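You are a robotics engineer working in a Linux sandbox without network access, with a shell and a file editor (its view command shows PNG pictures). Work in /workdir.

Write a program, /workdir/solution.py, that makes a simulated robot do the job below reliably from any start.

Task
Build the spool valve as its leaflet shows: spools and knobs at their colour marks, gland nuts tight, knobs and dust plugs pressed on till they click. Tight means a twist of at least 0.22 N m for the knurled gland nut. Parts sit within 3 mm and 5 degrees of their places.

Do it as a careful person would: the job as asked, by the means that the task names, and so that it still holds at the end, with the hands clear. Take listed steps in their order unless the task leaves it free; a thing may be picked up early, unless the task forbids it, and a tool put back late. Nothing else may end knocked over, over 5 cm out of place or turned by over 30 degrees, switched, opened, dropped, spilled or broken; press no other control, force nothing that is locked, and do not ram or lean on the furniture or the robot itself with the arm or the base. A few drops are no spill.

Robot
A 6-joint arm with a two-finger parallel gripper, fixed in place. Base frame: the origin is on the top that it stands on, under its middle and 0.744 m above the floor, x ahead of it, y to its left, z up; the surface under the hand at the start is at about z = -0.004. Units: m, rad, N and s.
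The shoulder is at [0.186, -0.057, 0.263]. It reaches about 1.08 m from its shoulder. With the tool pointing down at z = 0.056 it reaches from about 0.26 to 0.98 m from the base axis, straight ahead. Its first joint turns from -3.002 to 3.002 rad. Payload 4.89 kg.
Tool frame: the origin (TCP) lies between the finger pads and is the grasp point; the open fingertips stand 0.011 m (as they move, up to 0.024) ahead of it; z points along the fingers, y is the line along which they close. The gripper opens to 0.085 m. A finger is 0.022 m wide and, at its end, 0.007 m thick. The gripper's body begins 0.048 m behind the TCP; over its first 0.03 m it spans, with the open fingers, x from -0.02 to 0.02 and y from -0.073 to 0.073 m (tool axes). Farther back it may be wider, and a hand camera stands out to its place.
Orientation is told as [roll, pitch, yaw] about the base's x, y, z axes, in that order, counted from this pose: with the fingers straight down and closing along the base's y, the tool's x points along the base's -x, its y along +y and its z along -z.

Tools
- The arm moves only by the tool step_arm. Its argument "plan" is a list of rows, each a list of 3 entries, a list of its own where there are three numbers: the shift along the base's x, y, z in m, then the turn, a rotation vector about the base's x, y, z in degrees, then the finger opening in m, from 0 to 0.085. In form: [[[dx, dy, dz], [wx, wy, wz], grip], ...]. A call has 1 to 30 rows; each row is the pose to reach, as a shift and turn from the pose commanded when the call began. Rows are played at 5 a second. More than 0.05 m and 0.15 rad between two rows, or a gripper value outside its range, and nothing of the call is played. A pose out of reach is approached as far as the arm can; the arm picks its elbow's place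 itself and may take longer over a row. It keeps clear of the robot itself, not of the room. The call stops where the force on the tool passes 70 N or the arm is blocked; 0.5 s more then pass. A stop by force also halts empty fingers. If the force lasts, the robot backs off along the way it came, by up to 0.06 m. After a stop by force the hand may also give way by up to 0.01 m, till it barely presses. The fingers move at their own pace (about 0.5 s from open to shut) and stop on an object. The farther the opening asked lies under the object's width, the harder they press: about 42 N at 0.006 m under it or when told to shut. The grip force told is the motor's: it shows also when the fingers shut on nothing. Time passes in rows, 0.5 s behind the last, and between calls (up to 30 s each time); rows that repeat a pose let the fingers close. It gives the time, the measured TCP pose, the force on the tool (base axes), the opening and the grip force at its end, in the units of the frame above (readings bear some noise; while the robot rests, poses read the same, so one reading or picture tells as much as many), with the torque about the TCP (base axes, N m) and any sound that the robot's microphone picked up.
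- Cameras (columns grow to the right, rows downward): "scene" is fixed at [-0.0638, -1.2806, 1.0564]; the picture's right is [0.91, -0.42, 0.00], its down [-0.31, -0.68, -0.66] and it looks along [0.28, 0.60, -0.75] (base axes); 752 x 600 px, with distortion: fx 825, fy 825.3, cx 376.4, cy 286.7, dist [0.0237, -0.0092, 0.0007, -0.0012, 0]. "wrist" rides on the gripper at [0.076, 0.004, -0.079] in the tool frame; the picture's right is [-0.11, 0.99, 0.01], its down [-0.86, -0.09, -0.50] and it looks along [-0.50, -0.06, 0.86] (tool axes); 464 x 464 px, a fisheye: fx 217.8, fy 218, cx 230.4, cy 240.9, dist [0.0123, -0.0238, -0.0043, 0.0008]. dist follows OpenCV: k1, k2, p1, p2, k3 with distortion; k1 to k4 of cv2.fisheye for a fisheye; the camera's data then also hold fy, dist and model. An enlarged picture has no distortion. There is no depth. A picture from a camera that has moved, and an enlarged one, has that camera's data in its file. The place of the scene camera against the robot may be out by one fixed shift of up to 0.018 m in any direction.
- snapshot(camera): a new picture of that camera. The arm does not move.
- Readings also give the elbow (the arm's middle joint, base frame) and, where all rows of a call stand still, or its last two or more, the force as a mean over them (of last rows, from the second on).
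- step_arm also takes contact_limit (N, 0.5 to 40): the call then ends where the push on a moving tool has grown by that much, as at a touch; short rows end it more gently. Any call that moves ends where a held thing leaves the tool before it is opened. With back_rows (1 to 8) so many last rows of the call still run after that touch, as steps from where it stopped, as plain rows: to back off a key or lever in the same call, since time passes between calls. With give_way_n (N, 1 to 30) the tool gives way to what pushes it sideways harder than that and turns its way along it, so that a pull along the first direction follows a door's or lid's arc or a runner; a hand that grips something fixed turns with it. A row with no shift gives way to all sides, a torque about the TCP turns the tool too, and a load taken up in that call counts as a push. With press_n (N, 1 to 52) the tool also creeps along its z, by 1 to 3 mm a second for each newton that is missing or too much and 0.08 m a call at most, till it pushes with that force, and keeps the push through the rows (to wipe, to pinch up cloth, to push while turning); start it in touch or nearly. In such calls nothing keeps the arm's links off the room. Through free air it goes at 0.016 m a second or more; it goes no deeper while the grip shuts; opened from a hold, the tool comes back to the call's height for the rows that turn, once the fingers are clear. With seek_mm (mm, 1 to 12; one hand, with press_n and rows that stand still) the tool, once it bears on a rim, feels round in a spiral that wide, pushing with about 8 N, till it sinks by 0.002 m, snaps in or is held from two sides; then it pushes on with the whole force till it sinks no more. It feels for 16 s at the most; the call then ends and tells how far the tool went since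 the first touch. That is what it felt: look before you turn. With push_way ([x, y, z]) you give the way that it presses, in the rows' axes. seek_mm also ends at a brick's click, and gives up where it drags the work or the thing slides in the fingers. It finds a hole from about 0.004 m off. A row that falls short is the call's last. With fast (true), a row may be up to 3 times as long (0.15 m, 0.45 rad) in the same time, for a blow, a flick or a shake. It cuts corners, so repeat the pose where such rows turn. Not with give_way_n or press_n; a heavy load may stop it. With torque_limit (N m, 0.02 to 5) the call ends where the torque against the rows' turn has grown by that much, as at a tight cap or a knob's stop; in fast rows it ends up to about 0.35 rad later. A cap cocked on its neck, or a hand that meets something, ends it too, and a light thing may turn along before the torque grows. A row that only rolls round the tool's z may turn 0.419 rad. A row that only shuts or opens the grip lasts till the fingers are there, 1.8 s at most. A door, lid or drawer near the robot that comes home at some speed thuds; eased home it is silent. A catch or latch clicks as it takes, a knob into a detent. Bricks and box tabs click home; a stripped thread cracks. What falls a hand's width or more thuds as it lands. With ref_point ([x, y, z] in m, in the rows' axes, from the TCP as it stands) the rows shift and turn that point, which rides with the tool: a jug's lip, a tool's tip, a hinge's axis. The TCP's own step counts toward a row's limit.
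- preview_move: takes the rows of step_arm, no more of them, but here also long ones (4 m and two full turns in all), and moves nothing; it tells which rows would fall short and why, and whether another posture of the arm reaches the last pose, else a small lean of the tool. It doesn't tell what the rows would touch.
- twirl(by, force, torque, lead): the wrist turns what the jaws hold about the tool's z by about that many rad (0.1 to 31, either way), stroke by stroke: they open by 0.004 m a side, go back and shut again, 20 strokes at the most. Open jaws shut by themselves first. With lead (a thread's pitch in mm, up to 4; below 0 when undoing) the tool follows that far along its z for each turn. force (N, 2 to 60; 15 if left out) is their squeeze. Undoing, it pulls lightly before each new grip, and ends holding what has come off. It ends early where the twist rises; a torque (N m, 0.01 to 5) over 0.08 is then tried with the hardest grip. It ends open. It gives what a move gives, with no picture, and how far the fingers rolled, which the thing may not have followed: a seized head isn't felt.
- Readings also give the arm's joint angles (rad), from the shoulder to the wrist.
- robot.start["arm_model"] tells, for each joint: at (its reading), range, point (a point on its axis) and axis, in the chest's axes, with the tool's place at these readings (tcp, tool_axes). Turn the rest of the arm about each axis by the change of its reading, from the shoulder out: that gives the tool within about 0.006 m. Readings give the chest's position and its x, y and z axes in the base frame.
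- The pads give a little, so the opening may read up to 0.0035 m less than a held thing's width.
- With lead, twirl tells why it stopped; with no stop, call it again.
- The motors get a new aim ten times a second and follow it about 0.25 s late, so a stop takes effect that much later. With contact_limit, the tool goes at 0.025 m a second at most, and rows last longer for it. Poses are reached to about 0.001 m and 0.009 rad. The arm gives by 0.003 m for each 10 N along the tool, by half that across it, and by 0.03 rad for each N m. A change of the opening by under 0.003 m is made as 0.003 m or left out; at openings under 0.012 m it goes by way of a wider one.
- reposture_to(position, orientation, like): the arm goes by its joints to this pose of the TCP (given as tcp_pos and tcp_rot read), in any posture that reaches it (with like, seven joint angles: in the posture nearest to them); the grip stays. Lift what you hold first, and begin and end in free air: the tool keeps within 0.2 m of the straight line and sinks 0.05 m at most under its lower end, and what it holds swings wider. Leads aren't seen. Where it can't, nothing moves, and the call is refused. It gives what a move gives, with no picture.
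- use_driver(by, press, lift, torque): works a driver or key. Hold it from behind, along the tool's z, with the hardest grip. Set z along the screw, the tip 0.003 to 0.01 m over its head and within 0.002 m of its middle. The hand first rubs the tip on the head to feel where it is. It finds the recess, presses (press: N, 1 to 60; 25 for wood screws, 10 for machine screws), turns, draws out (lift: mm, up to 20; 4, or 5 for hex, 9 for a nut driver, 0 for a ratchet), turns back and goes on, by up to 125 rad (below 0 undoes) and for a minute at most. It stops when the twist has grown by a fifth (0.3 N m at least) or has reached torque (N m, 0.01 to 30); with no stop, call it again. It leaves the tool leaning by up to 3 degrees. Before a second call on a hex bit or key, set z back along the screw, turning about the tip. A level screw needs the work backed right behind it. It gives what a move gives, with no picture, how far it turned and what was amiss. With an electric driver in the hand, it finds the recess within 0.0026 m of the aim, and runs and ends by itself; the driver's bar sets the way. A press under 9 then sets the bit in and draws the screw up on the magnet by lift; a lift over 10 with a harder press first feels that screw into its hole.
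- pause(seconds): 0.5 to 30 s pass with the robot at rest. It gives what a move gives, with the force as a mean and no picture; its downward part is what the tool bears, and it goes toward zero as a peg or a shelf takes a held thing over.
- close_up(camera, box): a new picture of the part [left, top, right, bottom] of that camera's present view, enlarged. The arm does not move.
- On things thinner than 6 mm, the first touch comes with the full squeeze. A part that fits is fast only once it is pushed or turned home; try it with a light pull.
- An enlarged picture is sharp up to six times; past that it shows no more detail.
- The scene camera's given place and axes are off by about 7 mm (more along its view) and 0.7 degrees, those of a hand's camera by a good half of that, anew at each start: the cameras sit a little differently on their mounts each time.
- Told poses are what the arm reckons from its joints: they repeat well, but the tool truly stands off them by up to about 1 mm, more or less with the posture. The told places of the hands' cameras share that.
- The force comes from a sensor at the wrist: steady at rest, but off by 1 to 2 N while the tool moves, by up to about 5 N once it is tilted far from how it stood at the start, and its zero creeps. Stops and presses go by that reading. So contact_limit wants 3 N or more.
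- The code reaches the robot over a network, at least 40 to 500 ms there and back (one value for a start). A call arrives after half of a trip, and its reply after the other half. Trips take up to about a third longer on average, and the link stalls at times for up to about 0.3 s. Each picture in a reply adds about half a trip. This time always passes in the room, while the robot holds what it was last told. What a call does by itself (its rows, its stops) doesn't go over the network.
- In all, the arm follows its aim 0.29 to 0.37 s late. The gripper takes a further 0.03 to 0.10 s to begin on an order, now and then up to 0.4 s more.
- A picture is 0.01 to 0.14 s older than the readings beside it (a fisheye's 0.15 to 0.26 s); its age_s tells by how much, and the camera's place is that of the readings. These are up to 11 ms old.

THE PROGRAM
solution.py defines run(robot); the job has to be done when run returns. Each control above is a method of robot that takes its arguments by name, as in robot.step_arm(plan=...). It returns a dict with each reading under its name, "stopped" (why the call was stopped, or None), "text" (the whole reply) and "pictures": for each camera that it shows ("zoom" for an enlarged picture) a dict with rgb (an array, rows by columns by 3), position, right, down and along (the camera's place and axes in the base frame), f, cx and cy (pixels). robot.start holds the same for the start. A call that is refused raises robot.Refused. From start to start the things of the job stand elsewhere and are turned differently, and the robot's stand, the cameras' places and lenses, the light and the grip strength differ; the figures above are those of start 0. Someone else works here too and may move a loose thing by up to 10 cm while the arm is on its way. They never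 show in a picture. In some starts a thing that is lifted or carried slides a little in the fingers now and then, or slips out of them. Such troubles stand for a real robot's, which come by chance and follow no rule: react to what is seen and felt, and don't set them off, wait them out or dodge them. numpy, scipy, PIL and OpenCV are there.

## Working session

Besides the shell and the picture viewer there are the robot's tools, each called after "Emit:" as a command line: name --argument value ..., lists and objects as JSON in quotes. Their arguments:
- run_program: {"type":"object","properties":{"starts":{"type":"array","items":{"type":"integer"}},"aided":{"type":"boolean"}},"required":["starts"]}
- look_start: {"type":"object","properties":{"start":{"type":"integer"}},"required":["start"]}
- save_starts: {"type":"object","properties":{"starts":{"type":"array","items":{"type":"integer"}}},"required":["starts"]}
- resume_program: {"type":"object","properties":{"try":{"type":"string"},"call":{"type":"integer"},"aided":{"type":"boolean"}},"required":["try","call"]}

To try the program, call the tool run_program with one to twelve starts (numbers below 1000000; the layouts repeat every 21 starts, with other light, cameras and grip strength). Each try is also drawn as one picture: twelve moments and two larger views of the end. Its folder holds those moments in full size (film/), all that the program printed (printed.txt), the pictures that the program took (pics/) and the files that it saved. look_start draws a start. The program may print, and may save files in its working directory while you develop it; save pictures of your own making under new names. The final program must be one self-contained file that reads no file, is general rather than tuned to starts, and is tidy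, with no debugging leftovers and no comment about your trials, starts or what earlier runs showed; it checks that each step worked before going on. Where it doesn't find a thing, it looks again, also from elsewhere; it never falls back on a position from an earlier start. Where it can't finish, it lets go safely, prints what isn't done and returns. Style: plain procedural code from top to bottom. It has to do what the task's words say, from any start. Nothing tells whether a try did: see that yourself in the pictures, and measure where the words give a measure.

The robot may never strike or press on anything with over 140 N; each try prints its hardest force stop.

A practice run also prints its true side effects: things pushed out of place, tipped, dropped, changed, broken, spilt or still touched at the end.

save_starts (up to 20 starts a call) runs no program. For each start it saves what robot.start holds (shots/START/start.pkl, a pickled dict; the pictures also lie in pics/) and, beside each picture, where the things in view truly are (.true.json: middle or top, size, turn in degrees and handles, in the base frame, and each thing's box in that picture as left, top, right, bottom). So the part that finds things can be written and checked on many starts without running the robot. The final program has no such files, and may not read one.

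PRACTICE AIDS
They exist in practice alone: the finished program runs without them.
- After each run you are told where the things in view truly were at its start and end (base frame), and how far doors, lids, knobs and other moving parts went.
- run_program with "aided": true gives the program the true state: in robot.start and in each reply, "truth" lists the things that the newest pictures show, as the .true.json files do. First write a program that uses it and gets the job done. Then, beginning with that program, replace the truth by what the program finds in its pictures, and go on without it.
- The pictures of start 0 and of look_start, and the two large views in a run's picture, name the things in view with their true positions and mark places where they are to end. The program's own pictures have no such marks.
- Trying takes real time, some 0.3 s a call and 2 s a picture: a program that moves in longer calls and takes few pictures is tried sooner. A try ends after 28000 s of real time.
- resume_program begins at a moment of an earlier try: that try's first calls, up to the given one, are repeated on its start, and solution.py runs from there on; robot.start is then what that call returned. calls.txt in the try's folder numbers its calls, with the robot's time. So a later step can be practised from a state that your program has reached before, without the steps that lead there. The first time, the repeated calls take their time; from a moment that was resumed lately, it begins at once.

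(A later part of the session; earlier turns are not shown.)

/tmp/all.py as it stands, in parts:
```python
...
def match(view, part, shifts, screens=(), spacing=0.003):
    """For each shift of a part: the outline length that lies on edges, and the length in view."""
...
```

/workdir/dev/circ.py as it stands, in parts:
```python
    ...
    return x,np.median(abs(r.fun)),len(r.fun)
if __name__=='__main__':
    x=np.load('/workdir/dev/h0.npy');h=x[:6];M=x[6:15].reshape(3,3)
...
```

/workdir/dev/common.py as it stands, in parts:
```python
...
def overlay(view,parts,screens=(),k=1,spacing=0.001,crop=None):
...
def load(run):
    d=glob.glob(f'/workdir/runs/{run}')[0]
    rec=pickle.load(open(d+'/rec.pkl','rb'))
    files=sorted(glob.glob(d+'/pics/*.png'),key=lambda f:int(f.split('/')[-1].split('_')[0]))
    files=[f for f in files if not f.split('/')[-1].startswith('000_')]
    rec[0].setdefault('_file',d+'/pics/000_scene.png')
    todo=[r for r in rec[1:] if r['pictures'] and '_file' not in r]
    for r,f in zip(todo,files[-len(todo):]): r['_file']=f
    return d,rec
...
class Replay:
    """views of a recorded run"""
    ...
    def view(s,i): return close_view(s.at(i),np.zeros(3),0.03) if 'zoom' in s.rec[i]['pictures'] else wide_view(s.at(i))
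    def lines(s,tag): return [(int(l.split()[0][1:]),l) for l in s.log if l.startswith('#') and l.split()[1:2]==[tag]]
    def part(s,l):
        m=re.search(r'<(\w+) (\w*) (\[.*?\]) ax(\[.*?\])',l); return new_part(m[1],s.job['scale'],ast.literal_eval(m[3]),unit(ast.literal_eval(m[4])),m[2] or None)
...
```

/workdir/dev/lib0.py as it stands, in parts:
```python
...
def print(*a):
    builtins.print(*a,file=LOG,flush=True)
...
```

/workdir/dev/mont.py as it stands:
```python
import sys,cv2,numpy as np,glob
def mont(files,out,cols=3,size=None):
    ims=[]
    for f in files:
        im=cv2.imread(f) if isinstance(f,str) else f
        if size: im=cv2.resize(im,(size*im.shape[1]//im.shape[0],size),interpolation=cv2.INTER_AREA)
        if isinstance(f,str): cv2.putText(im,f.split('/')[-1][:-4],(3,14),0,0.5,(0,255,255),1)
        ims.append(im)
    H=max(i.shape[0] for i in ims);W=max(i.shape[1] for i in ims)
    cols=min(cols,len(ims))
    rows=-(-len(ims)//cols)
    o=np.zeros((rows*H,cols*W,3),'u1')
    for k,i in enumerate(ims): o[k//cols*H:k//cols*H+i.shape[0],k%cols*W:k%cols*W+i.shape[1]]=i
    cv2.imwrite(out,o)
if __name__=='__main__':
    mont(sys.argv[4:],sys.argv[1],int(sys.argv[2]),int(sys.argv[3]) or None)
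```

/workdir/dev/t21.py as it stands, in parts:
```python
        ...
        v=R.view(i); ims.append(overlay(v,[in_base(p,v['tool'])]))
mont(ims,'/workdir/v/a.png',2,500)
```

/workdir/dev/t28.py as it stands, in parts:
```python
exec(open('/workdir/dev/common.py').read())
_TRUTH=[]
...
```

Emit:
run_program --starts '[21,22,28,29]' --aided true

```text
start 21: the program ran to its end; ended at 616 s after 291 calls; force stops 0; side effects: none; picture: runs/014_start21/film.png
truly, at the start (base frame, m): steel sleeve middle [0.302, -0.198, 0.021], turned -122.0 degrees; brass guide bush middle [0.365, -0.27, 0.001], turned 87.0 degrees; seal ring middle [0.494, -0.476, 0.0], turned 166.0 degrees; red-banded spool middle [0.458, -0.284, 0.052], turned 12.0 degrees; steel sleeve middle [0.197, -0.388, 0.021], turned -59.0 degrees; brass guide bush middle [0.452, -0.574, 0.001], turned -69.0 degrees; seal ring middle [0.387, -0.659, 0.0], turned -107.0 degrees; yellow-banded spool middle [0.438, -0.333, 0.052], turned -106.0 degrees; steel sleeve middle [0.217, -0.329, 0.021], turned 73.0 degrees; brass guide bush middle [0.227, -0.238, 0.001], turned 16.0 degrees; seal ring middle [0.543, -0.699, 0.0], turned 35.0 degrees; green-banded spool middle [0.479, -0.235, 0.052], turned 93.0 degrees; knurled gland nut middle [0.279, -0.844, 0.006], turned 167.0 degrees; red knob middle [0.309, -0.485, 0.01], turned -132.0 degrees; knurled gland nut middle [0.344, -0.698, 0.006], turned 63.0 degrees; yellow knob middle [0.256, -0.698, 0.01], turned -57.0 degrees
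truly, at the end (base frame, m): steel sleeve middle [0.1, -0.502, 0.009], turned 9.0 degrees; brass guide bush middle [0.365, -0.27, 0.001], turned 87.0 degrees; seal ring middle [0.494, -0.476, 0.0], turned 166.0 degrees; red-banded spool middle [0.458, -0.284, 0.052], turned 12.0 degrees; steel sleeve middle [0.387, -0.41, 0.079], turned -57.0 degrees; brass guide bush middle [0.452, -0.574, 0.001], turned -69.0 degrees; seal ring middle [0.387, -0.659, 0.0], turned -107.0 degrees; yellow-banded spool middle [0.438, -0.333, 0.052], turned -106.0 degrees; brass guide bush middle [0.227, -0.238, 0.001], turned 16.0 degrees; seal ring middle [0.543, -0.699, 0.0], turned 35.0 degrees; green-banded spool middle [0.479, -0.235, 0.052], turned 93.0 degrees; knurled gland nut middle [0.279, -0.844, 0.006], turned 167.0 degrees; red knob middle [0.309, -0.485, 0.01], turned -132.0 degrees; knurled gland nut middle [0.344, -0.698, 0.006], turned 63.0 degrees; yellow knob middle [0.256, -0.698, 0.01], turned -57.0 degrees; knurled gland nut middle [0.374, -0.868, 0.006], turned -157.0 degrees
FAILED the sleeve at red does not go home
Stopped, because row 1 steps farther than a row can; nothing moved. Not done: sleeve at red, sleeve at yellow, sleeve at green, spool at red, spool at yellow, spool at green, bush at red, bush at yellow, bush at green, seal at red, seal at yellow, seal at green, nut at red, nut at yellow, nut at green, knob at red, knob at yellow, knob at green, plug in port P, plug in port T.

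start 22: the program ran to its end; ended at 1323 s after 636 calls; force stops 1, the hardest at 82 N; side effects: none; picture: runs/014_start22/film.png
truly, at the start (base frame, m): steel sleeve middle [0.466, -0.657, 0.023], turned 84.0 degrees; brass guide bush middle [0.432, -0.696, 0.003], turned -118.0 degrees; seal ring middle [0.397, -0.595, 0.002], turned -96.0 degrees; red-banded spool middle [0.383, -0.328, 0.053], turned -88.0 degrees; steel sleeve middle [0.453, -0.328, 0.023], turned -35.0 degrees; brass guide bush middle [0.445, -0.621, 0.003], turned -56.0 degrees; seal ring middle [0.372, -0.439, 0.002], turned 171.0 degrees; yellow-banded spool middle [0.4, -0.278, 0.053], turned 161.0 degrees; steel sleeve middle [0.3, -0.348, 0.023], turned 11.0 degrees; brass guide bush middle [0.399, -0.554, 0.003], turned 1.0 degrees; seal ring middle [0.217, -0.583, 0.002], turned -111.0 degrees; green-banded spool middle [0.366, -0.378, 0.053], turned -68.0 degrees; knurled gland nut middle [0.169, -0.865, 0.008], turned 134.0 degrees; red knob middle [0.201, -0.766, 0.011], turned -74.0 degrees; knurled gland nut middle [0.184, -0.674, 0.008], turned 89.0 degrees; yellow knob middle [0.376, -0.859, 0.011], turned 117.0 degrees
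truly, at the end (base frame, m): steel sleeve middle [0.291, -0.414, 0.01], turned -146.0 degrees; brass guide bush middle [0.432, -0.696, 0.003], turned -118.0 degrees; seal ring middle [0.397, -0.595, 0.002], turned -96.0 degrees; red-banded spool middle [0.383, -0.328, 0.053], turned -88.0 degrees; steel sleeve middle [0.345, -0.538, 0.03], turned -29.0 degrees; brass guide bush middle [0.445, -0.621, 0.003], turned -56.0 degrees; seal ring middle [0.372, -0.439, 0.002], turned 171.0 degrees; yellow-banded spool middle [0.4, -0.278, 0.053], turned 161.0 degrees; steel sleeve middle [0.312, -0.345, 0.01], turned 44.0 degrees; brass guide bush middle [0.399, -0.554, 0.003], turned 1.0 degrees; seal ring middle [0.217, -0.583, 0.002], turned -111.0 degrees; green-banded spool middle [0.366, -0.378, 0.053], turned -68.0 degrees; knurled gland nut middle [0.169, -0.865, 0.008], turned 134.0 degrees; red knob middle [0.201, -0.766, 0.011], turned -74.0 degrees; knurled gland nut middle [0.184, -0.674, 0.008], turned 89.0 degrees; yellow knob middle [0.376, -0.859, 0.011], turned 117.0 degrees
FAILED the sleeve at red does not go home
FAILED the sleeve at yellow could not be fitted
FAILED the sleeve at green could not be fitted
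FAILED the plug in port T was not found
The valve is built.

start 28: the program ran to its end; ended at 2184 s after 993 calls; force stops 0; side effects: none; picture: runs/014_start28/film.png
truly, at the start (base frame, m): steel sleeve middle [0.604, 0.024, 0.016], turned 48.0 degrees; brass guide bush middle [0.334, -0.022, -0.004], turned -86.0 degrees; seal ring middle [0.341, 0.112, -0.005], turned -33.0 degrees; red-banded spool middle [0.39, 0.158, 0.046], turned 112.0 degrees; steel sleeve middle [0.623, -0.022, 0.016], turned 21.0 degrees; brass guide bush middle [0.462, -0.141, -0.004], turned -29.0 degrees; seal ring middle [0.76, -0.097, -0.005], turned -143.0 degrees; yellow-banded spool middle [0.424, 0.117, 0.046], turned -66.0 degrees; steel sleeve middle [0.42, -0.058, 0.016], turned -31.0 degrees; brass guide bush middle [0.418, 0.241, -0.004], turned -50.0 degrees; seal ring middle [0.612, -0.267, -0.005], turned 79.0 degrees; green-banded spool middle [0.457, 0.077, 0.046], turned -126.0 degrees; knurled gland nut middle [0.671, -0.179, 0.001], turned -44.0 degrees; red knob middle [0.548, -0.291, 0.004], turned 93.0 degrees; knurled gland nut middle [0.614, -0.178, 0.001], turned 139.0 degrees; yellow knob middle [0.726, -0.288, 0.004], turned 33.0 degrees
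truly, at the end (base frame, m): brass guide bush middle [0.334, -0.022, -0.004], turned -86.0 degrees; seal ring middle [0.341, 0.112, -0.005], turned -33.0 degrees; red-banded spool middle [0.39, 0.158, 0.046], turned 112.0 degrees; steel sleeve middle [0.537, -0.065, 0.023], turned -45.0 degrees; brass guide bush middle [0.462, -0.141, -0.004], turned -29.0 degrees; seal ring middle [0.787, -0.135, -0.005], turned -139.0 degrees; yellow-banded spool middle [0.424, 0.117, 0.046], turned -66.0 degrees; steel sleeve middle [0.491, -0.019, 0.073], turned -32.0 degrees; brass guide bush middle [0.418, 0.241, -0.004], turned -50.0 degrees; seal ring middle [0.612, -0.267, -0.005], turned 79.0 degrees; green-banded spool middle [0.457, 0.077, 0.046], turned -126.0 degrees; knurled gland nut middle [0.671, -0.179, 0.001], turned -44.0 degrees; red knob middle [0.548, -0.291, 0.004], turned 93.0 degrees; knurled gland nut middle [0.614, -0.178, 0.001], turned 139.0 degrees; yellow knob middle [0.726, -0.288, 0.004], turned 33.0 degrees; knurled gland nut middle [0.483, -0.242, 0.001], turned -58.0 degrees
FAILED the sleeve at red does not go home
FAILED the sleeve at yellow was not found
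Stopped, because row 1 steps farther than a row can; nothing moved. Not done: sleeve at red, sleeve at yellow, sleeve at green, spool at red, spool at yellow, spool at green, bush at red, bush at yellow, bush at green, seal at red, seal at yellow, seal at green, nut at red, nut at yellow, nut at green, knob at red, knob at yellow, knob at green, plug in port P, plug in port T.

start 29: the program ran to its end; ended at 3674 s after 1509 calls; force stops 6, the hardest at 138 N; side effects: none; picture: runs/014_start29/film.png
truly, at the start (base frame, m): steel sleeve middle [0.792, -0.246, 0.017], turned 125.0 degrees; brass guide bush middle [0.47, -0.04, -0.003], turned 15.0 degrees; seal ring middle [0.697, -0.131, -0.004], turned 16.0 degrees; red-banded spool middle [0.513, 0.018, 0.047], turned 66.0 degrees; steel sleeve middle [0.474, -0.194, 0.017], turned -147.0 degrees; brass guide bush middle [0.778, -0.536, -0.003], turned 136.0 degrees; seal ring middle [0.871, -0.332, -0.004], turned -93.0 degrees; yellow-banded spool middle [0.595, -0.05, 0.047], turned -121.0 degrees; steel sleeve middle [0.389, -0.114, 0.017], turned 164.0 degrees; brass guide bush middle [0.427, -0.134, -0.003], turned -54.0 degrees; seal ring middle [0.642, -0.34, -0.004], turned 155.0 degrees; green-banded spool middle [0.554, -0.016, 0.047], turned -73.0 degrees; knurled gland nut middle [0.529, -0.273, 0.002], turned -32.0 degrees; red knob middle [0.769, -0.337, 0.005], turned 17.0 degrees; knurled gland nut middle [0.841, -0.485, 0.002], turned 43.0 degrees; yellow knob middle [0.631, -0.433, 0.005], turned 134.0 degrees
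truly, at the end (base frame, m): brass guide bush middle [0.47, -0.04, -0.003], turned 15.0 degrees; seal ring middle [0.697, -0.131, -0.004], turned 16.0 degrees; red-banded spool middle [0.544, -0.015, 0.048], turned 63.0 degrees; steel sleeve middle [0.68, -0.209, 0.077], turned 152.0 degrees; brass guide bush middle [0.778, -0.536, -0.003], turned 136.0 degrees; seal ring middle [0.871, -0.332, -0.004], turned -93.0 degrees; yellow-banded spool middle [0.621, -0.076, 0.047], turned -120.0 degrees; steel sleeve middle [0.631, -0.162, 0.025], turned 166.0 degrees; brass guide bush middle [0.427, -0.134, -0.003], turned -54.0 degrees; seal ring middle [0.642, -0.34, -0.004], turned 155.0 degrees; green-banded spool middle [0.579, -0.041, 0.047], turned -74.0 degrees; knurled gland nut middle [0.529, -0.273, 0.002], turned -32.0 degrees; red knob middle [0.77, -0.338, 0.005], turned 17.0 degrees; knurled gland nut middle [0.841, -0.485, 0.002], turned 43.0 degrees; yellow knob middle [0.631, -0.433, 0.005], turned 134.0 degrees; knurled gland nut middle [0.938, -0.493, 0.002], turned 168.0 degrees
FAILED the sleeve at yellow does not go home
FAILED the sleeve at green was not found
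FAILED the spool at red was not found
solution.py:1222: RuntimeWarning: invalid value encountered in arccos
  tilt = np.arccos(min(1, -pose[1][2, 2]))
FAILED the plug in port T could not be fitted
The valve is built.
```

```bash
cd /workdir && grep '^#' runs/014_start21/log.txt | grep -v 'FOUND\|SEAT ' | cut -c1-260 | head -50
```

```text
#30 CAL [0.0034, -0.0034, -0.0054, -0.0046, -0.0001, -0.0034] [0.3583, -0.4781, 0.056] 1.012 -0.003906
#86 INSPECT <sleeve  [0.196, -0.3881, 0.0211] ax[0.0, 0.0, 1.0] score=0.5701> -> <sleeve  [0.1969, -0.3875, 0.0209] ax[-0.004, -0.003, 1.0] fit=0.8679 score=0.3942> True [0.8679, 0.2444, 0.223, 0.2013, 0.2675, 0.3027, 0.3149, 0.4044]
#86 STEP 0 sleeve at red
#86 TAKE sleeve at red <sleeve  [0.3021, -0.1983, 0.0211] ax[0.0, 0.0, 1.0] score=0.8563> 9.66 [0.0, 0.0] 0.04109 [0.0, 0.0, 0.0332] None
#88 LOCATE <sleeve  [0.3018, -0.198, 0.0211] ax[0.0, 0.0, 1.0] fit=0.8938 score=0.6865> moved [-0.3841, 0.3229, 0.0] [167.2777, 0.0531]
#91 HELD <sleeve  [-0.0002, -0.0002, 0.0334] ax[-0.0, -0.003, -1.0] score=0.8563>
#93 DROP sleeve 3 0
#93 TROUBLE None 0 []
#111 INSPECT <sleeve  [0.3167, -0.1466, 0.0086] ax[0.259, 0.966, 0.0] score=0.4208> -> <sleeve  [0.3167, -0.1445, 0.0081] ax[0.269, 0.963, -0.003] fit=0.8892 score=0.4245> True [0.8892, 0.3872, 0.2934, 0.3835, 0.421, 0.5289, 0.4627, 0.354]
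#111 TRUTH [[steel sleeve, [0.317, -0.145, 0.009], 90]] missing []
#111 TAKE sleeve at red <sleeve  [0.2171, -0.3301, 0.0211] ax[0.0, 0.0, 1.0] score=0.9173> 9.59 [10.0, 0.0] 0.04109 [0.0, 0.0, 0.0332] None
#113 LOCATE <sleeve  [0.2166, -0.329, 0.0211] ax[0.0, 0.0, 1.0] fit=0.8505 score=0.7482> moved [-0.526, 1.0032, 0.0] [164.0081, 0.0272]
#116 HELD <sleeve  [0.0, 0.0, 0.0337] ax[-0.003, -0.002, -1.0] score=0.9173>
#118 HOLD sleeve [-0.01, 0.01, -0.0] [-0.01, 0.01, 0.07] [0.08, 0.03, -0.06] lean [0.3, 0.2] fit 0.9579 0.9572 0.9579
#120 INSERT sleeve at red foot over inside/home -25.29 27.82 off [0.25, -0.21] [-0.4, 0.6, -1]
#124 SEATED sleeve at red [-0.06, 0.0, -1.91] 0.8451 0.6186 [0.0, 0.0] False
#126 SEATED sleeve at red [-0.24, -0.0, -1.78] 0.8274 0.6654 [0.0, 0.0] False
#142 INSPECT <sleeve  [0.3609, -0.5942, 0.0086] ax[1.0, 0.0, 0.0] score=0.5376> -> <sleeve  [0.3688, -0.5768, 0.0139] ax[-0.964, -0.013, 0.267] fit=0.503 score=0.2441> True [0.3936, 0.4414, 0.503, 0.2452, 0.3119, 0.503, 0.2086, 0.3121]
#150 INSPECT <sleeve  [0.4087, -0.5901, 0.0086] ax[1.0, 0.0, 0.0] score=0.4146> -> <sleeve  [0.4005, -0.5731, 0.0182] ax[-0.955, -0.004, 0.297] fit=0.5437 score=0.2703> True [0.5437, 0.4513, 0.3809, 0.5403, 0.3714, 0.4074, 0.3928, 0.4997]
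#159 INSPECT <sleeve  [0.4642, -0.243, 0.049] ax[0.0, 0.0, 1.0] score=0.3709> -> <sleeve  [0.4686, -0.2579, 0.0364] ax[-0.959, 0.284, -0.018] fit=0.2104 score=0.2041> True [0.2104, 0.1075, 0.13, 0.1664, 0.1487, 0.1783, 0.1882, 0.1117]
#168 INSPECT <sleeve  [0.3522, -0.3762, 0.0086] ax[1.0, 0.0, 0.0] score=0.3098> -> <sleeve  [0.3618, -0.378, 0.019] ax[-0.832, -0.218, 0.511] fit=0.4663 score=0.3507> True [0.4167, 0.4054, 0.3663, 0.4663, 0.3379, 0.3195, 0.2982, 0.4379]
#176 INSPECT <sleeve  [0.1953, -0.3495, 0.0086] ax[0.0, 1.0, 0.0] score=0.2748> -> <sleeve  [0.2075, -0.3675, 0.0197] ax[-0.242, -0.799, 0.55] fit=0.2488 score=0.1807> True [0.241, 0.2127, 0.2488, 0.1313, 0.2101, 0.1403, 0.1851, 0.08098]
#176 TRUTH [[steel sleeve, [0.317, -0.145, 0.009], 90]] missing [[sleeve, None]]
#178 SEATED sleeve at red [-0.2, 0.0, -1.3] 0.8068 0.6364 [0.0, 0.0] False
#180 SEATED sleeve at red [-0.36, -0.0, -1.54] 0.8737 0.6557 [0.0, 0.0] False
#187 SEATED sleeve at red [-0.06, 0.0, -1.07] 0.8648 0.65 [0.0, 0.0] False
#189 SEATED sleeve at red [-0.38, 0.0, -1.61] 0.8561 0.6504 [0.0, 0.0] False
#205 INSPECT <sleeve  [0.3609, -0.5942, 0.0086] ax[1.0, 0.0, 0.0] score=0.4144> -> <sleeve  [0.3682, -0.5763, 0.0157] ax[-0.962, -0.011, 0.274] fit=0.5295 score=0.2409> True [0.4033, 0.458, 0.5295, 0.2905, 0.2794, 0.5246, 0.3287, 0.2465]
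#214 INSPECT <sleeve  [0.4642, -0.243, 0.049] ax[0.0, 0.0, 1.0] score=0.2868> -> <sleeve  [0.4759, -0.24, 0.037] ax[-0.872, 0.489, -0.017] fit=0.2059 score=0.1401> True [0.1995, 0.1012, 0.166, 0.1173, 0.1711, 0.1566, 0.2059, 0.1714]
#223 INSPECT <sleeve  [0.4079, -0.5549, 0.0685] ax[1.0, 0.0, 0.0] score=0.2441> -> <sleeve  [0.3942, -0.5416, 0.0695] ax[0.995, 0.069, 0.072] fit=0.3911 score=0.2948> True [0.3911, 0.3198, 0.3281, 0.364, 0.3128, 0.3563, 0.3623, 0.3327]
#232 INSPECT <sleeve  [0.4309, -0.3525, 0.0365] ax[-0.866, 0.5, 0.0] score=0.2364> -> <sleeve  [0.431, -0.3498, 0.0368] ax[-0.952, 0.307, 0.01] fit=0.2262 score=0.233> True [0.2262, 0.19, 0.1626, 0.1754, 0.1409, 0.1577, 0.1455, 0.1351]
#242 INSPECT <sleeve  [0.4263, -0.3738, 0.0086] ax[-0.966, 0.259, 0.0] score=0.2166> -> <sleeve  [0.4097, -0.3921, 0.0152] ax[0.229, -0.903, 0.363] fit=0.3736 score=0.2164> True [0.3129, 0.274, 0.1635, 0.2475, 0.1714, 0.2106, 0.269, 0.3736]
#242 TRUTH [[steel sleeve, [0.317, -0.145, 0.009], 90]] missing [[sleeve, None]]
#242 TAKE sleeve at red <sleeve  [0.1969, -0.3875, 0.0209] ax[0.0, 0.0, 1.0] fit=0.8679 score=0.3942> 9.66 [0.0, 0.0] 0.04109 [0.0, 0.0, 0.0332] None
#245 LOCATE <sleeve  [0.197, -0.3874, 0.0209] ax[0.0, 0.0, 1.0] fit=0.8907 score=0.6872> moved [0.0465, 0.0756, 0.0] [178.4504, 0.0381]
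#248 HELD <sleeve  [-0.0, 0.0004, 0.0331] ax[-0.002, -0.001, -1.0] fit=0.8679 score=0.3942>
#250 HOLD sleeve [0.22, -0.04, 0.0] [0.2, -0.04, 0.05] [0.2, -0.04, 0.05] lean [0.1, 0.1] fit 0.94 0.9441 0.9443
#252 INSERT sleeve at red foot over inside/home -2.788 50.32 off [0.23, 0.12] [-0.9, 1.2, 0.5]
#256 SEATED sleeve at red [0.03, 0.0, 50.39] 0.9632 0.6233 [186.797, 0.0743] True
#256 HELP sleeve at red 0.05039 True
#263 SEATED sleeve at red [-0.01, -0.0, 50.39] 0.9741 0.6258 [185.3278, 0.0336] True
#263 HELP sleeve at red 0.05039 True
#270 SEATED sleeve at red [0.22, -0.0, 50.39] 0.9779 0.6172 [175.1959, 0.0303] True
#270 HELP sleeve at red 0.05039 True
#277 SEATED sleeve at red [0.02, -0.0, 50.48] 0.9683 0.623 [174.1602, 0.0639] True
#277 FAILED the sleeve at red does not go home
#278 STEP 1 sleeve at yellow
#278 TAKE sleeve at yellow <sleeve  [0.3167, -0.1445, 0.0081] ax[0.269, 0.963, -0.003] fit=0.8892 score=0.4245> 4.337 [70.0, -30.0] 0.04109 [-0.0142, 0.0, 0.0262] [0.3491, [0.1573, -0.4752, -0.0039], 1.571]
#280 LOCATE <sleeve  [0.3165, -0.1448, 0.0081] ax[0.265, 0.964, -0.003] fit=0.8867 score=0.5971> moved [-0.1343, -0.2263, 0.0] [29.8911, 0.0282]
#283 HELD <sleeve  [-0.0138, 0.0001, 0.026] ax[0.865, 0.0, -0.501] fit=0.8892 score=0.4245>
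```

```bash
cd /workdir && cat dev/lg.py; grep '^#' runs/014_start22/log.txt | grep -v 'FOUND\|SEAT ' | cut -c1-230 | head -44
```

```text
import sys,re,glob
f=glob.glob(f'/workdir/runs/{sys.argv[1]}/log.txt')[0]
R=[tuple(map(int,a.split('-'))) for a in sys.argv[2:]]
for l in open(f):
    m=re.match(r'\s*#?(\d+)',l)
    if m and any(r[0]<=int(m[1])<=r[-1] for r in R):
        l=l.replace('fit_part/','').replace("'plan': ",'').replace("'contact_limit'",'cl').replace(', ',',')
        print(l.rstrip()[:330])
#30 CAL [-0.0025, -0.0011, -0.002, 0.0082, -0.0036, 0.0077] [0.3124, -0.6046, 0.0573] 1.001 -0.002
#78 STEP 0 sleeve at red
#78 TAKE sleeve at red <sleeve  [0.3002, -0.3489, 0.0228] ax[0.0, 0.0, 1.0] score=1.073> 9.66 [0.0, 0.0] 0.04084 [0.0, 0.0, 0.0332] None
#80 LOCATE <sleeve  [0.3, -0.3479, 0.0228] ax[0.0, 0.0, 1.0] fit=0.9223 score=0.6592> moved [-0.2077, 1.0494, 0.0] [186.3248, 0.0657]
#83 HELD <sleeve  [0.0004, 0.0002, 0.0332] ax[0.002, 0.0, -1.0] score=1.073>
#85 DROP sleeve 6 0
#85 TROUBLE None 0 []
#89 SEATED sleeve at red [-0.38, -0.0, 11.42] 0.7566 0.4722 [196.3546, 0.3571] False
#91 SEATED sleeve at red [-0.23, 0.0, 11.82] 0.6996 0.4821 [194.953, 0.3848] False
#107 INSPECT <sleeve  [0.2538, -0.4042, 0.0104] ax[0.707, 0.707, 0.0] score=0.6605> -> <sleeve  [0.2543, -0.4025, 0.01] ax[0.738, 0.674, 0.031] fit=0.6838 score=0.6114> True [0.6838, 0.5605, 0.469, 0.4096, 0.404, 0.3864, 0.3513, 0
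#115 INSPECT <plug  [0.3347, -0.4937, 0.0076] ax[0.0, 0.0, 1.0] score=0.4706> -> <plug  [0.3366, -0.4909, 0.0079] ax[-0.612, -0.561, 0.558] fit=0.5325 score=0.3437> True [0.4987, 0.4458, 0.5134, 0.5325, 0.3372, 0.471, 0.4071, 0.43
#115 TRUTH [[steel sleeve, [0.255, -0.403, 0.01], 90]] missing [[plug, None]]
#115 TAKE sleeve at red <sleeve  [0.4516, -0.328, 0.0228] ax[0.0, 0.0, 1.0] score=0.8888> 9.66 [0.0, 0.0] 0.04084 [0.0, 0.0, 0.0332] None
#117 LOCATE <sleeve  [0.4524, -0.3279, 0.0228] ax[0.0, 0.0, 1.0] fit=0.9624 score=0.6587> moved [0.77, 0.1444, 0.0] [203.7614, 0.1682]
#120 HELD <sleeve  [-0.0002, 0.0005, 0.0335] ax[0.0, 0.002, -1.0] score=0.8888>
#122 HOLD sleeve [0.05, 0.1, 0.0] [0.24, 0.11, -0.2] [0.24, 0.11, -0.2] lean [0.2, 0.1] fit 0.9123 0.903 0.9082
#124 INSERT sleeve at red foot over inside/home -25.14 27.44 off [-0.15, 0.14] [-0.1, 0.2, -0.7]
#128 SEATED sleeve at red [-0.42, 0.0, -0.26] 0.9128 0.6295 [0.0, 0.0] False
#130 SEATED sleeve at red [-0.18, 0.0, 0.05] 0.9278 0.6323 [0.0, 0.0] False
#146 INSPECT <plug  [0.3343, -0.4911, 0.0076] ax[0.0, 0.0, 1.0] score=0.4186> -> <plug  [0.3361, -0.4946, 0.0088] ax[-0.255, 0.741, 0.621] fit=0.6143 score=0.3341> True [0.6143, 0.4768, 0.3903, 0.3774, 0.5248, 0.4272, 0.4982, 0.49
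#154 INSPECT <sleeve  [0.3561, -0.6831, 0.0697] ax[1.0, 0.0, 0.0] score=0.3215> -> <sleeve  [0.3448, -0.6698, 0.0706] ax[0.997, 0.018, 0.074] fit=0.3436 score=0.3049> True [0.3436, 0.3207, 0.3233, 0.3208, 0.2536, 0.2784, 0.3113, 0
#162 INSPECT <sleeve  [0.3082, -0.6847, 0.0697] ax[1.0, 0.0, 0.0] score=0.2976> -> <sleeve  [0.303, -0.6817, 0.0727] ax[-0.03, 1.0, -0.001] fit=0.2665 score=0.2013> True [0.2665, 0.1789, 0.1927, 0.185, 0.2562, 0.1325, 0.1238, 0.13
#171 INSPECT <sleeve  [0.367, -0.3315, 0.038] ax[0.259, 0.966, 0.0] score=0.2183> -> <sleeve  [0.3848, -0.3442, 0.0376] ax[0.285, 0.958, -0.017] fit=0.1936 score=0.1389> True [0.1665, 0.1828, 0.1899, 0.1507, 0.144, 0.07912, 0.1936
#180 INSPECT <sleeve  [0.3508, -0.3788, 0.038] ax[0.259, 0.966, 0.0] score=0.1751> -> <sleeve  [0.361, -0.3894, 0.0375] ax[-0.968, 0.251, 0.003] fit=0.2421 score=0.2972> True [0.2421, 0.1839, 0.1864, 0.1473, 0.2032, 0.1029, 0.1608
#189 INSPECT <sleeve  [0.4019, -0.316, 0.038] ax[0.259, 0.966, 0.0] score=0.1676> -> <sleeve  [0.3947, -0.3128, 0.0444] ax[0.251, 0.914, 0.318] fit=0.1704 score=0.1283> True [0.16, 0.1079, 0.1519, 0.1382, 0.1637, 0.1473, 0.1704, 0
#189 TRUTH [[steel sleeve, [0.255, -0.403, 0.01], 90]] missing [[sleeve, None]]
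#192 SEATED sleeve at red [-0.52, 0.0, -0.54] 0.8685 0.609 [0.0, 0.0] False
#194 SEATED sleeve at red [-0.1, -0.0, -0.04] 0.8925 0.6227 [0.0, 0.0] False
#201 SEATED sleeve at red [-0.41, -0.0, -0.59] 0.8327 0.6174 [0.0, 0.0] False
#203 SEATED sleeve at red [-0.25, -0.0, -0.2] 0.8738 0.6286 [0.0, 0.0] False
#219 INSPECT <plug  [0.3343, -0.4911, 0.0076] ax[0.0, 0.0, 1.0] score=0.4108> -> <plug  [0.336, -0.4947, 0.0088] ax[-0.268, 0.742, 0.614] fit=0.5363 score=0.3328> True [0.5363, 0.4809, 0.4465, 0.3986, 0.4544, 0.4937, 0.3287, 0.502
#228 INSPECT <sleeve  [0.4012, -0.3242, 0.038] ax[0.259, 0.966, 0.0] score=0.2314> -> <sleeve  [0.3878, -0.3108, 0.0488] ax[-0.205, -0.809, 0.551] fit=0.1965 score=0.1274> True [0.1437, 0.1622, 0.1053, 0.1517, 0.1345, 0.1312, 0.19
#237 INSPECT <sleeve  [0.3082, -0.6847, 0.0697] ax[1.0, 0.0, 0.0] score=0.224> -> <sleeve  [0.3031, -0.6817, 0.0728] ax[-0.031, 0.999, -0.024] fit=0.2798 score=0.1976> True [0.2798, 0.1772, 0.2016, 0.1566, 0.1127, 0.1688, 0.2492, 
#245 INSPECT <sleeve  [0.3561, -0.6831, 0.0697] ax[1.0, 0.0, 0.0] score=0.2118> -> <sleeve  [0.3447, -0.6684, 0.0704] ax[0.997, 0.027, 0.069] fit=0.3528 score=0.3105> True [0.3528, 0.3192, 0.2807, 0.3356, 0.2579, 0.3038, 0.2736, 0
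#253 INSPECT <sleeve  [0.2956, -0.7185, 0.0104] ax[1.0, 0.0, 0.0] score=0.2054> -> <sleeve  [0.3139, -0.7004, 0.0211] ax[0.78, 0.184, 0.598] fit=0.5279 score=0.1618> False [0.386, 0.462, 0.3259, 0.3057, 0.3499, 0.4014, 0.3344, 0.5
#253 TRUTH [[steel sleeve, [0.255, -0.403, 0.01], 90]] missing [[sleeve, None], [plug, None]]
#253 TAKE sleeve at red <sleeve  [0.4662, -0.6578, 0.0228] ax[0.0, 0.0, 1.0] score=0.8884> 9.66 [0.0, 0.0] 0.04084 [0.0, 0.0, 0.0332] None
#255 LOCATE <sleeve  [0.4664, -0.6571, 0.0228] ax[0.0, 0.0, 1.0] fit=0.9384 score=0.5724> moved [0.151, 0.6845, 0.0] [198.5289, 0.1198]
#258 HELD <sleeve  [0.0004, -0.0003, 0.0335] ax[0.005, -0.0, -1.0] score=0.8884>
#260 HOLD sleeve [-0.09, 0.15, -0.0] [0.3, 0.16, -0.39] [0.3, 0.16, -0.38] lean [0.2, 0.2] fit 0.9026 0.9072 0.9072
#262 INSERT sleeve at red foot over inside/home -4.035 48.54 off [-0.35, 0.14] [1.2, 1.4, -0.1]
#266 SEATED sleeve at red [-0.29, -0.0, 49.15] 0.9477 0.6275 [198.607, 0.1277] True
#266 HELP sleeve at red 0.04915 True
#273 SEATED sleeve at red [-0.46, -0.0, 49.11] 0.9507 0.5976 [201.4471, 0.1239] True
```

```bash
cd /workdir && for s in 22 29; do grep -n 'passed\|blocked\|backed' runs/014_start$s/log.txt | cut -c1-420; done; tail -12 runs/014_start21/log.txt | cut -c1-250
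```

```text
756:  495 fetch/take/travel {'plan': 11} t 1037.7 [0.3615, -0.5417, 0.1124] [0.016, -0.168, -1.183] F [8.7, -1.0, 0.3] Tz -0.03 g 0.0268 0.1 ['stops so far: 1, the hardest at 82 N', 'stopped in row 4: the force on the tool passed its limit at 82 N (the readings are from after the stop); the commanded pose is now the measured one']
1517:  1193 fetch/approach/travel {'plan': 20} t 2795.7 [0.6464, -0.2075, 0.1074] [0.012, 0.056, -1.026] F [-4.4, 2.8, 1.9] Tz 0.06 g 0.0351 0.0 ['stops so far: 1, the hardest at 108 N', 'stopped in row 13: the force on the tool passed its limit at 108 N (the readings are from after the stop); the commanded pose is now the measured one']
1660:  1279 fetch/approach/travel {'plan': 11} t 3062.4 [0.6849, -0.1889, 0.1098] [-0.033, 0.043, -2.003] F [-0.7, 4.1, 1.7] Tz -0.02 g 0.0348 0.1 ['stops so far: 2, the hardest at 108 N', 'stopped in row 6: the force on the tool passed its limit at 82 N (the readings are from after the stop); the commanded pose is now the measured one']
1696:  1307 fetch/approach/travel {'plan': 11} t 3158.0 [0.6851, -0.1896, 0.1077] [-0.043, 0.047, -1.986] F [-2.9, 4.5, 0.3] Tz -0.07 g 0.0357 0.0 ['stops so far: 3, the hardest at 108 N', 'stopped in row 6: the force on the tool passed its limit at 106 N (the readings are from after the stop); the commanded pose is now the measured one']
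1732:  1335 fetch/approach/travel {'plan': 11} t 3253.9 [0.6937, -0.196, 0.1083] [-0.042, 0.066, -1.997] F [0.6, -0.3, 0.8] Tz -0.03 g 0.0336 0.1 ['stops so far: 4, the hardest at 138 N', 'stopped in row 6: the force on the tool passed its limit at 138 N (the readings are from after the stop); the commanded pose is now the measured one']
1768:  1363 fetch/approach/travel {'plan': 11} t 3348.6 [0.6834, -0.1895, 0.1089] [-0.032, 0.042, -1.999] F [-2.7, 4.7, 1.2] Tz -0.08 g 0.0345 0.2 ['stops so far: 5, the hardest at 138 N', 'stopped in row 6: the force on the tool passed its limit at 82 N (the readings are from after the stop); the commanded pose is now the measured one']
1771:  1365 wide_views/look_from/travel {'plan': 20} t 3352.9 [0.6764, -0.1905, 0.121] [0.064, 0.099, -0.651] F [-0.4, 4.1, 2.7] Tz -0.04 g 0.0 34.0 ['stops so far: 6, the hardest at 138 N', 'stopped in row 14: the force on the tool passed its limit at 74 N (the readings are from after the stop); the commanded pose is now the measured one']
  281 fetch/take/travel {'plan': 13} t 586.0 [0.3098, -0.1692, 0.0808] [0.003, -0.522, 1.302] F [1.03, -0.4, -0.71] Tz 0.07 g 0.0412 0.0 
  282 fetch/take/feel_down {'plan': 12, 'contact_limit': 5} t 589.2 [0.3101, -0.1688, 0.0237] [0.003, -0.522, 1.302] F [1.3, 0.2, -0.5] Tz 0.08 g 0.0412 0.1 
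  283 fetch/take/set_grip {'plan': 3} t 590.8 [0.3101, -0.1689, 0.0238] [0.003, -0.522, 1.302] F [1.02, -0.01, -0.42] Tz 0.09 g 0.0248 37.9 
#283 HELD <sleeve  [-0.0138, 0.0001, 0.026] ax[0.865, 0.0, -0.501] fit=0.8892 score=0.4245>
  284 fetch/set_down/travel {'plan': 20} t 595.7 [0.2411, -0.2967, 0.1202] [0.605, -0.274, -0.457] F [1.3, 0.4, -2.1] Tz 0.04 g 0.0248 38.0 
  285 fetch/set_down/travel {'plan': 20} t 598.9 [0.1929, -0.3866, 0.1203] [0.768, 0.356, -1.412] F [1.7, 0.7, -2.6] Tz 0.01 g 0.0248 37.9 ["out of reach, approached as far as the arm can: row 12 (row 12: the arm would meet the robot's body; short by
  286 withdraw/travel {'plan': 12} t 602.3 [0.1581, -0.4754, 0.127] [0.003, -0.002, -1.368] F [-0.51, 1.09, -1.91] Tz 0.01 g 0.0248 37.2 
  287 withdraw/feel_down {'plan': 30, 'contact_limit': 4} t 608.9 [0.1571, -0.4758, 0.0445] [0.003, -0.004, -1.368] F [-0.3, 0.0, 0.0] Tz 0.0 g 0.0248 38.0 ['stopped in row 30: CONTACT']
  288 withdraw/let_go/set_grip {'plan': 3} t 611.0 [0.1571, -0.4758, 0.0445] [0.003, -0.004, -1.368] F [-0.36, 0.26, -0.35] Tz 0.01 g 0.034 0.0 
  289 let_go/rise/move {'plan': 4} t 612.6 [0.1572, -0.4757, 0.0942] [0.003, -0.004, -1.368] F [-0.3, 0.1, -1.1] Tz -0.01 g 0.034 0.1 
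  290 withdraw/rise/move {'plan': 11} t 615.6 [0.1569, -0.4755, 0.246] [0.003, -0.004, -1.368] F [-0.9, 0.7, -0.4] Tz 0.0 g 0.034 0.0 
#290 real 570.6 cpu 90.91
```

```bash
cd /workdir && cat > dev/ev.py <<'EOF'
import sys,re,glob
f=glob.glob(f'/workdir/runs/{sys.argv[1]}/log.txt')[0]
R=[tuple(map(int,a.split('-'))) for a in sys.argv[2:]] or [(0,99999)]
for l in open(f):
    m=re.match(r'#(\d+) (\w+)',l)
    if not m or not any(r[0]<=int(m[1])<=r[-1] for r in R): continue
    l=l.rstrip().replace(', ',',')
    l=re.sub(r'(\d\.\d{3})\d+',r'\1',l); l=l.replace('ax[0.0,0.0,1.0]','up').replace('-0.','-.').replace('[0.','[.').replace(',0.',',.').replace('=0.','=.')
    if m[2]=='INSPECT': l=l[:l.rindex(' [')]
    if m[2] in('FOUND','SEAT','HELD','CAL'): continue
    print(l[:210])
EOF
python3 dev/ev.py 014_start29 | grep -v 'INSPECT\|SEATED\|HELP' | head -90
```

```text
#97 STEP 0 sleeve at red
#97 TAKE sleeve at red <sleeve  [.472,-.195,.016] up score=.953> 9.66 [.0,.0] 0.041 [.0,.0,.033] None
#100 LOCATE <sleeve  [.472,-.194,.016] up fit=.791 score=.632> moved [.754,.876,.0] [154.940,.037]
#105 DROP sleeve 3 0
#105 TROUBLE None 0 []
#157 TRUTH [[steel sleeve,[.385,-.187,.004],90]] missing [[sleeve,None]]
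#157 TAKE sleeve at red <sleeve  [.388,-.114,.016] up score=.884> 9.66 [.0,.0] 0.041 [.0,.0,.033] None
#159 LOCATE <sleeve  [.388,-.114,.016] up fit=.818 score=.636> moved [-.086,.376,.0] [141.457,.027]
#164 HOLD sleeve [.3,.41,-.0] [.43,.42,-.07] [.42,.42,-.06] lean [.3,.3] fit 0.960 0.959 0.959
#166 INSERT sleeve at red foot over inside/home -24.9 28.29 off [-.67,.14] [-.6,3.3,.4]
#172 STEP 1 sleeve at yellow
#172 TAKE sleeve at yellow <sleeve  [.790,-.246,.016] up score=1.073> 9.451 [-30.0,.0] 0.041 [.0,.0,.033] None
#174 LOCATE <sleeve  [.790,-.246,.016] up fit=.755 score=.503> moved [.204,.566,.0] [185.616,.073]
#179 DROP sleeve 9 0
#179 TROUBLE None 0 []
#244 TRUTH [[steel sleeve,[.837,-.236,.004],90],[steel sleeve,[.385,-.187,.004],90]] missing [[sleeve,None]]
#244 TAKE sleeve at yellow <sleeve  [.836,-.236,.003] ax[.976,.215,-.024] fit=.761 score=.694> 12.3 [-35.0,.0] 0.041 [.017,-.0,.015] [.349,[.445,-.310,-.008],0]
#247 LOCATE <sleeve  [.836,-.236,.003] ax[.979,.204,-.024] fit=.844 score=.766> moved [-.045,.054,.0] [67.539,.043]
#253 HOLD sleeve [.33,.48,-.0] [.27,.52,.11] [.27,.52,.11] lean [-1.4,-1.4] fit 0.772 0.877 0.877
#255 SET <sleeve  [.445,-.310,.004] ax[-.94,-.342,.0] fit=.877 score=.694>
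#257 TAKE sleeve at yellow <sleeve  [.445,-.310,.004] ax[-.94,-.342,.0] fit=.877 score=.694> 4.618 [-27.0,-30.0] 0.041 [-.014,.0,.026] [.698,[.445,-.310,-.008],1.571]
#260 LOCATE <sleeve  [.443,-.304,.004] ax[-.94,-.341,.0] fit=.604 score=.479> moved [-2.502,6.106,.0] [104.010,.022]
#266 HOLD sleeve [-.04,-.01,-.0] [-1.08,.14,1.45] [-.69,.3,12.01] lean [-.0,16.1] fit 0.536 0.655 0.773
#268 SET <sleeve  [.445,-.310,.016] ax[-.0,.0,1.0] fit=.773 score=.554>
#270 TAKE sleeve at yellow <sleeve  [.445,-.310,.016] ax[-.0,.0,1.0] fit=.773 score=.554> 9.66 [.0,.0] 0.041 [.0,.0,.033] None
#273 LOCATE <sleeve  [.433,-.32,.016] ax[-.0,.0,1.0] fit=.828 score=.492> moved [-12.134,-9.701,.0] [120.974,.024]
#278 HOLD sleeve [.62,.47,.0] [.36,.46,.39] [.37,.46,.38] lean [.4,.4] fit 0.906 0.901 0.905
#280 INSERT sleeve at yellow foot over inside/home 6.277 59.47 off [-.11,-.23] [-.2,.6,-1.4]
#282 HOLD sleeve [-.0,-.03,.0] [-.07,-.04,.29] [-.06,-.04,.28] lean [.8,.8] fit 0.906 0.909 0.909
#284 INSERT sleeve at yellow foot over inside/home -24.42 28.77 off [-.3,-.21] [-.2,.1,-.8]
#341 TRUTH [[steel sleeve,[.385,-.187,.004],90]] missing [[sleeve,None],[sleeve,None]]
#389 TRUTH [[steel sleeve,[.385,-.187,.004],90]] missing [[sleeve,None],[sleeve,None]]
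#389 TROUBLE no way []
#491 TROUBLE no way []
#583 TAKE sleeve at yellow <sleeve  [.385,-.185,.003] ax[-.973,.231,.004] fit=.602 score=.301> 4.074 [-60.0,40.0] 0.041 [.011,-.0,.029] [0,[.445,-.310,-.008],1.571]
#585 LOCATE <sleeve  [.386,-.181,.003] ax[-.991,.136,.004] fit=.502 score=.530> moved [1.348,3.400,.0] [75.56,.030]
#591 HOLD sleeve [2.2,.3,-.0] [1.87,.32,.61] [1.87,.32,.61] lean [.6,.6] fit 0.931 0.928 0.928
#593 SET <sleeve  [.445,-.310,.016] ax[-.0,-.0,1.0] fit=.931 score=.301>
#595 TAKE sleeve at yellow <sleeve  [.445,-.310,.016] ax[-.0,-.0,1.0] fit=.931 score=.301> 9.66 [.0,.0] 0.041 [.0,.0,.033] None
#599 LOCATE <sleeve  [.444,-.309,.016] ax[-.0,-.0,1.0] fit=.827 score=.539> moved [-.973,.784,.0] [60.661,.020]
#604 HOLD sleeve [.28,.48,-.0] [.04,.46,.39] [.05,.46,.39] lean [.6,.6] fit 0.888 0.880 0.881
#606 INSERT sleeve at yellow foot over inside/home -2.922 50.27 off [-.13,-.34] [-.1,-.2,1.1]
#631 FAILED the sleeve at yellow does not go home
#632 STEP 2 sleeve at green
#632 TROUBLE no way []
#735 TROUBLE no way []
#835 TROUBLE no way []
#928 FAILED the sleeve at green was not found
#929 STEP 3 spool at red
#929 TROUBLE no way []
#988 TROUBLE no way []
#1062 TROUBLE no way []
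#1142 FAILED the spool at red was not found
#1143 STEP 4 spool at yellow
#1143 STEP 5 spool at green
#1143 STEP 6 bush at red
#1143 STEP 7 bush at yellow
#1143 STEP 8 bush at green
#1143 STEP 9 seal at red
#1143 STEP 10 seal at yellow
#1143 STEP 11 seal at green
#1143 STEP 12 nut at red
#1143 STEP 13 nut at yellow
#1143 STEP 14 nut at green
#1143 STEP 15 knob at red
#1143 STEP 16 knob at yellow
#1143 STEP 17 knob at green
#1143 STEP 18 plug in port P
#1143 TAKE plug in port P <plug  [.870,-.407,.001] up score=1.212> 8.68 [-20.0,.0] 0.035 [-.007,.0,.023] None
#1146 LOCATE <plug  [.869,-.406,.001] up fit=.939 score=.710> moved [-.892,1.541,.0] [209.913,.793]
#1151 DROP plug 11 0
#1151 TROUBLE None 0 []
#1192 TRUTH [] missing [[spool,yellow]]
#1192 TAKE plug in port P <plug  [.803,-.569,.001] up score=1.057> 8.368 [60.0,10.0] 0.035 [-.000,.0,.023] None
#1194 LOCATE <plug  [.792,-.581,.001] ax[.0,.0,-1.0] fit=.155 score=.178> moved [-10.635,-11.320,.0] [188.296,.258]
#1211 TRUTH [] missing [[spool,yellow]]
#1211 TAKE plug in port P <plug  [.803,-.569,.000] up fit=.887 score=.603> 8.368 [60.0,10.0] 0.035 [-.000,.0,.023] None
#1213 LOCATE <plug  [.803,-.569,.000] up fit=.822 score=.695> moved [-.02,.045,.0] [210.542,.735]
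#1219 HOLD plug [.68,.31,.0] [-.74,.53,1.81] [-1.11,.56,2.37] lean [.7,4.5] fit 0.912 0.880 0.883
#1221 INSERT plug in port P foot over inside/home -4.519 1.56 off [.08,-.3] [.2,-1,.4]
#1226 STEP 19 plug in port T
#1226 TAKE plug in port T <plug  [.725,-.287,.061] ax[-.0,-.0,-1.0] fit=.839 score=.561> 0.110 [20.0,58.0] 0.035 [-.003,-.0,.021] [4.538,[.445,-.310,-.008],0]
#1228 LOCATE <plug  [.724,-.288,.061] ax[.0,.0,-1.0] fit=.807 score=.528> moved [-.067,-.164,.0] [210.470,.767]
#1228 REPLAN
#1228 TAKE plug in port T <plug  [.724,-.288,.061] ax[.0,.0,-1.0] fit=.807 score=.528> 0.090 [20.0,58.0] 0.035 [-.003,-.0,.021] [4.538,[.445,-.310,-.008],0]
#1230 LOCATE <plug  [.724,-.288,.061] ax[.0,.0,-1.0] fit=.828 score=.529> moved [-.084,.015,.0] [210.685,.770]
#1230 REPLAN
#1230 TAKE plug in port T <plug  [.724,-.288,.061] ax[.0,.0,-1.0] fit=.828 score=.529> 0.088 [20.0,58.0] 0.035 [-.003,-.0,.021] [1.396,[.445,-.310,-.008],0]
#1232 LOCATE <plug  [.724,-.288,.061] ax[.0,.0,-1.0] fit=.810 score=.541> moved [.106,.062,.0] [210.601,.774]
#1232 REPLAN
```

```bash
cd /workdir && sed -n '/^  285 /p' runs/014_start21/log.txt | cut -c130-700; grep -h 'out of reach' runs/014_start*/log.txt | cut -c1-420 | head; grep 'FOUND.*plug' runs/014_start22/log.txt; cat > dev/insp.py <<'EOF'
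exec(open('/workdir/dev/common.py').read())
def insp_views(R,i):
    idx=[j for j in range(i,i-14,-1) if R.rec[j]['pictures'] and 'zoom' in R.rec[j]['pictures']][:4][::-1]
    return [R.view(j) for j in idx]
if __name__=='__main__':
    ims=[]
    for a in sys.argv[1:]:
        run,i=a.split(':'); R=Replay(run); i=int(i)
        l=[l for j,l in R.lines('INSPECT') if j==i][0]; p=R.part(l[l.index('->'):])
        ims+=[overlay(v,[p],spacing=0.002) for v in insp_views(R,i)]
    mont(ims,'/workdir/v/a.png',4,380)
EOF
python3 dev/ev.py 014_start29 105-157 | cut -c1-200; python3 dev/insp.py 014_start22:115 014_start22:107
```

```text
0248 37.9 ["out of reach, approached as far as the arm can: row 12 (row 12: the arm would meet the robot's body; short by 0.007 m and 0.07 rad)"]
  285 fetch/set_down/travel {'plan': 20} t 598.9 [0.1929, -0.3866, 0.1203] [0.768, 0.356, -1.412] F [1.7, 0.7, -2.6] Tz 0.01 g 0.0248 37.9 ["out of reach, approached as far as the arm can: row 12 (row 12: the arm would meet the robot's body; short by 0.007 m and 0.07 rad)"]
  295 fetch/set_down/travel {'plan': 20} t 618.9 [0.157, -0.4731, 0.1233] [0.795, 0.104, -1.204] F [1.3, 2.6, 0.1] Tz -0.19 g 0.0244 34.9 ["out of reach, approached as far as the arm can: row 2 (row 2: the arm would meet the robot's body; short by 0.008 m and 0.157 rad)"]
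  297 fetch/set_down/move {'plan': 14} t 620.5 [0.1558, -0.4742, 0.1232] [0.8, 0.11, -1.204] F [1.0, 2.3, 1.3] Tz -0.15 g 0.0244 34.6 ["out of reach, approached as far as the arm can: row 1 (row 1: the arm would meet the robot's body; short by 0.007 m and 0.105 rad)"]
  709 wide_views/look_from/travel {'plan': 17} t 1564.1 [0.2472, 0.1046, 0.2116] [-0.003, 0.002, 0.084] F [2.1, -0.5, 0.0] Tz -0.01 g 0.0 26.3 ["out of reach, approached as far as the arm can: row 4 (row 4: the arm would meet the robot's body; short by 0.017 m and 0.087 rad)"]
#78 FOUND <plug  [0.3914, -0.7582, 0.0076] ax[0.0, 0.0, 1.0] score=1.179>
#78 FOUND <plug  [0.3095, -0.4527, 0.0076] ax[0.0, 0.0, 1.0] score=1.105>
#146 FOUND <plug  [0.3361, -0.4946, 0.0088] ax[-0.255, 0.741, 0.621] fit=0.6143 score=0.3341>
#492 FOUND <plug  [0.3362, -0.4945, 0.0086] ax[-0.29, 0.762, 0.578] fit=0.6004 score=0.2929>
#105 DROP sleeve 3 0
#105 TROUBLE None 0 []
#123 INSPECT <sleeve  [.636,-.148,.063] ax[-.707,.707,.0] score=.372> -> <sleeve  [.622,-.154,.062] ax[-.716,.695,-.06] fit=.348 score=.221> True
#131 INSPECT <sleeve  [.386,-.183,.004] ax[-.966,.259,.0] score=.351> -> <sleeve  [.385,-.184,.003] ax[-.969,.248,.006] fit=.564 score=.274> True
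#140 INSPECT <sleeve  [.599,-.066,.031] ax[.707,.707,.0] score=.339> -> <sleeve  [.617,-.056,.044] ax[.584,.609,.538] fit=.277 score=.180> True
#149 INSPECT <sleeve  [.705,-.212,.063] ax[-.707,.707,.0] score=.292> -> <sleeve  [.688,-.198,.063] ax[.7,.714,-.016] fit=.409 score=.211> True
#157 INSPECT <sleeve  [.586,-.153,.004] ax[.707,.707,.0] score=.275> -> <sleeve  [.582,-.159,.008] ax[.717,.669,.194] fit=.455 score=.291> True
#157 TRUTH [[steel sleeve,[.385,-.187,.004],90]] missing [[sleeve,None]]
#157 TAKE sleeve at red <sleeve  [.388,-.114,.016] up score=.884> 9.66 [.0,.0] 0.041 [.0,.0,.033] None
```

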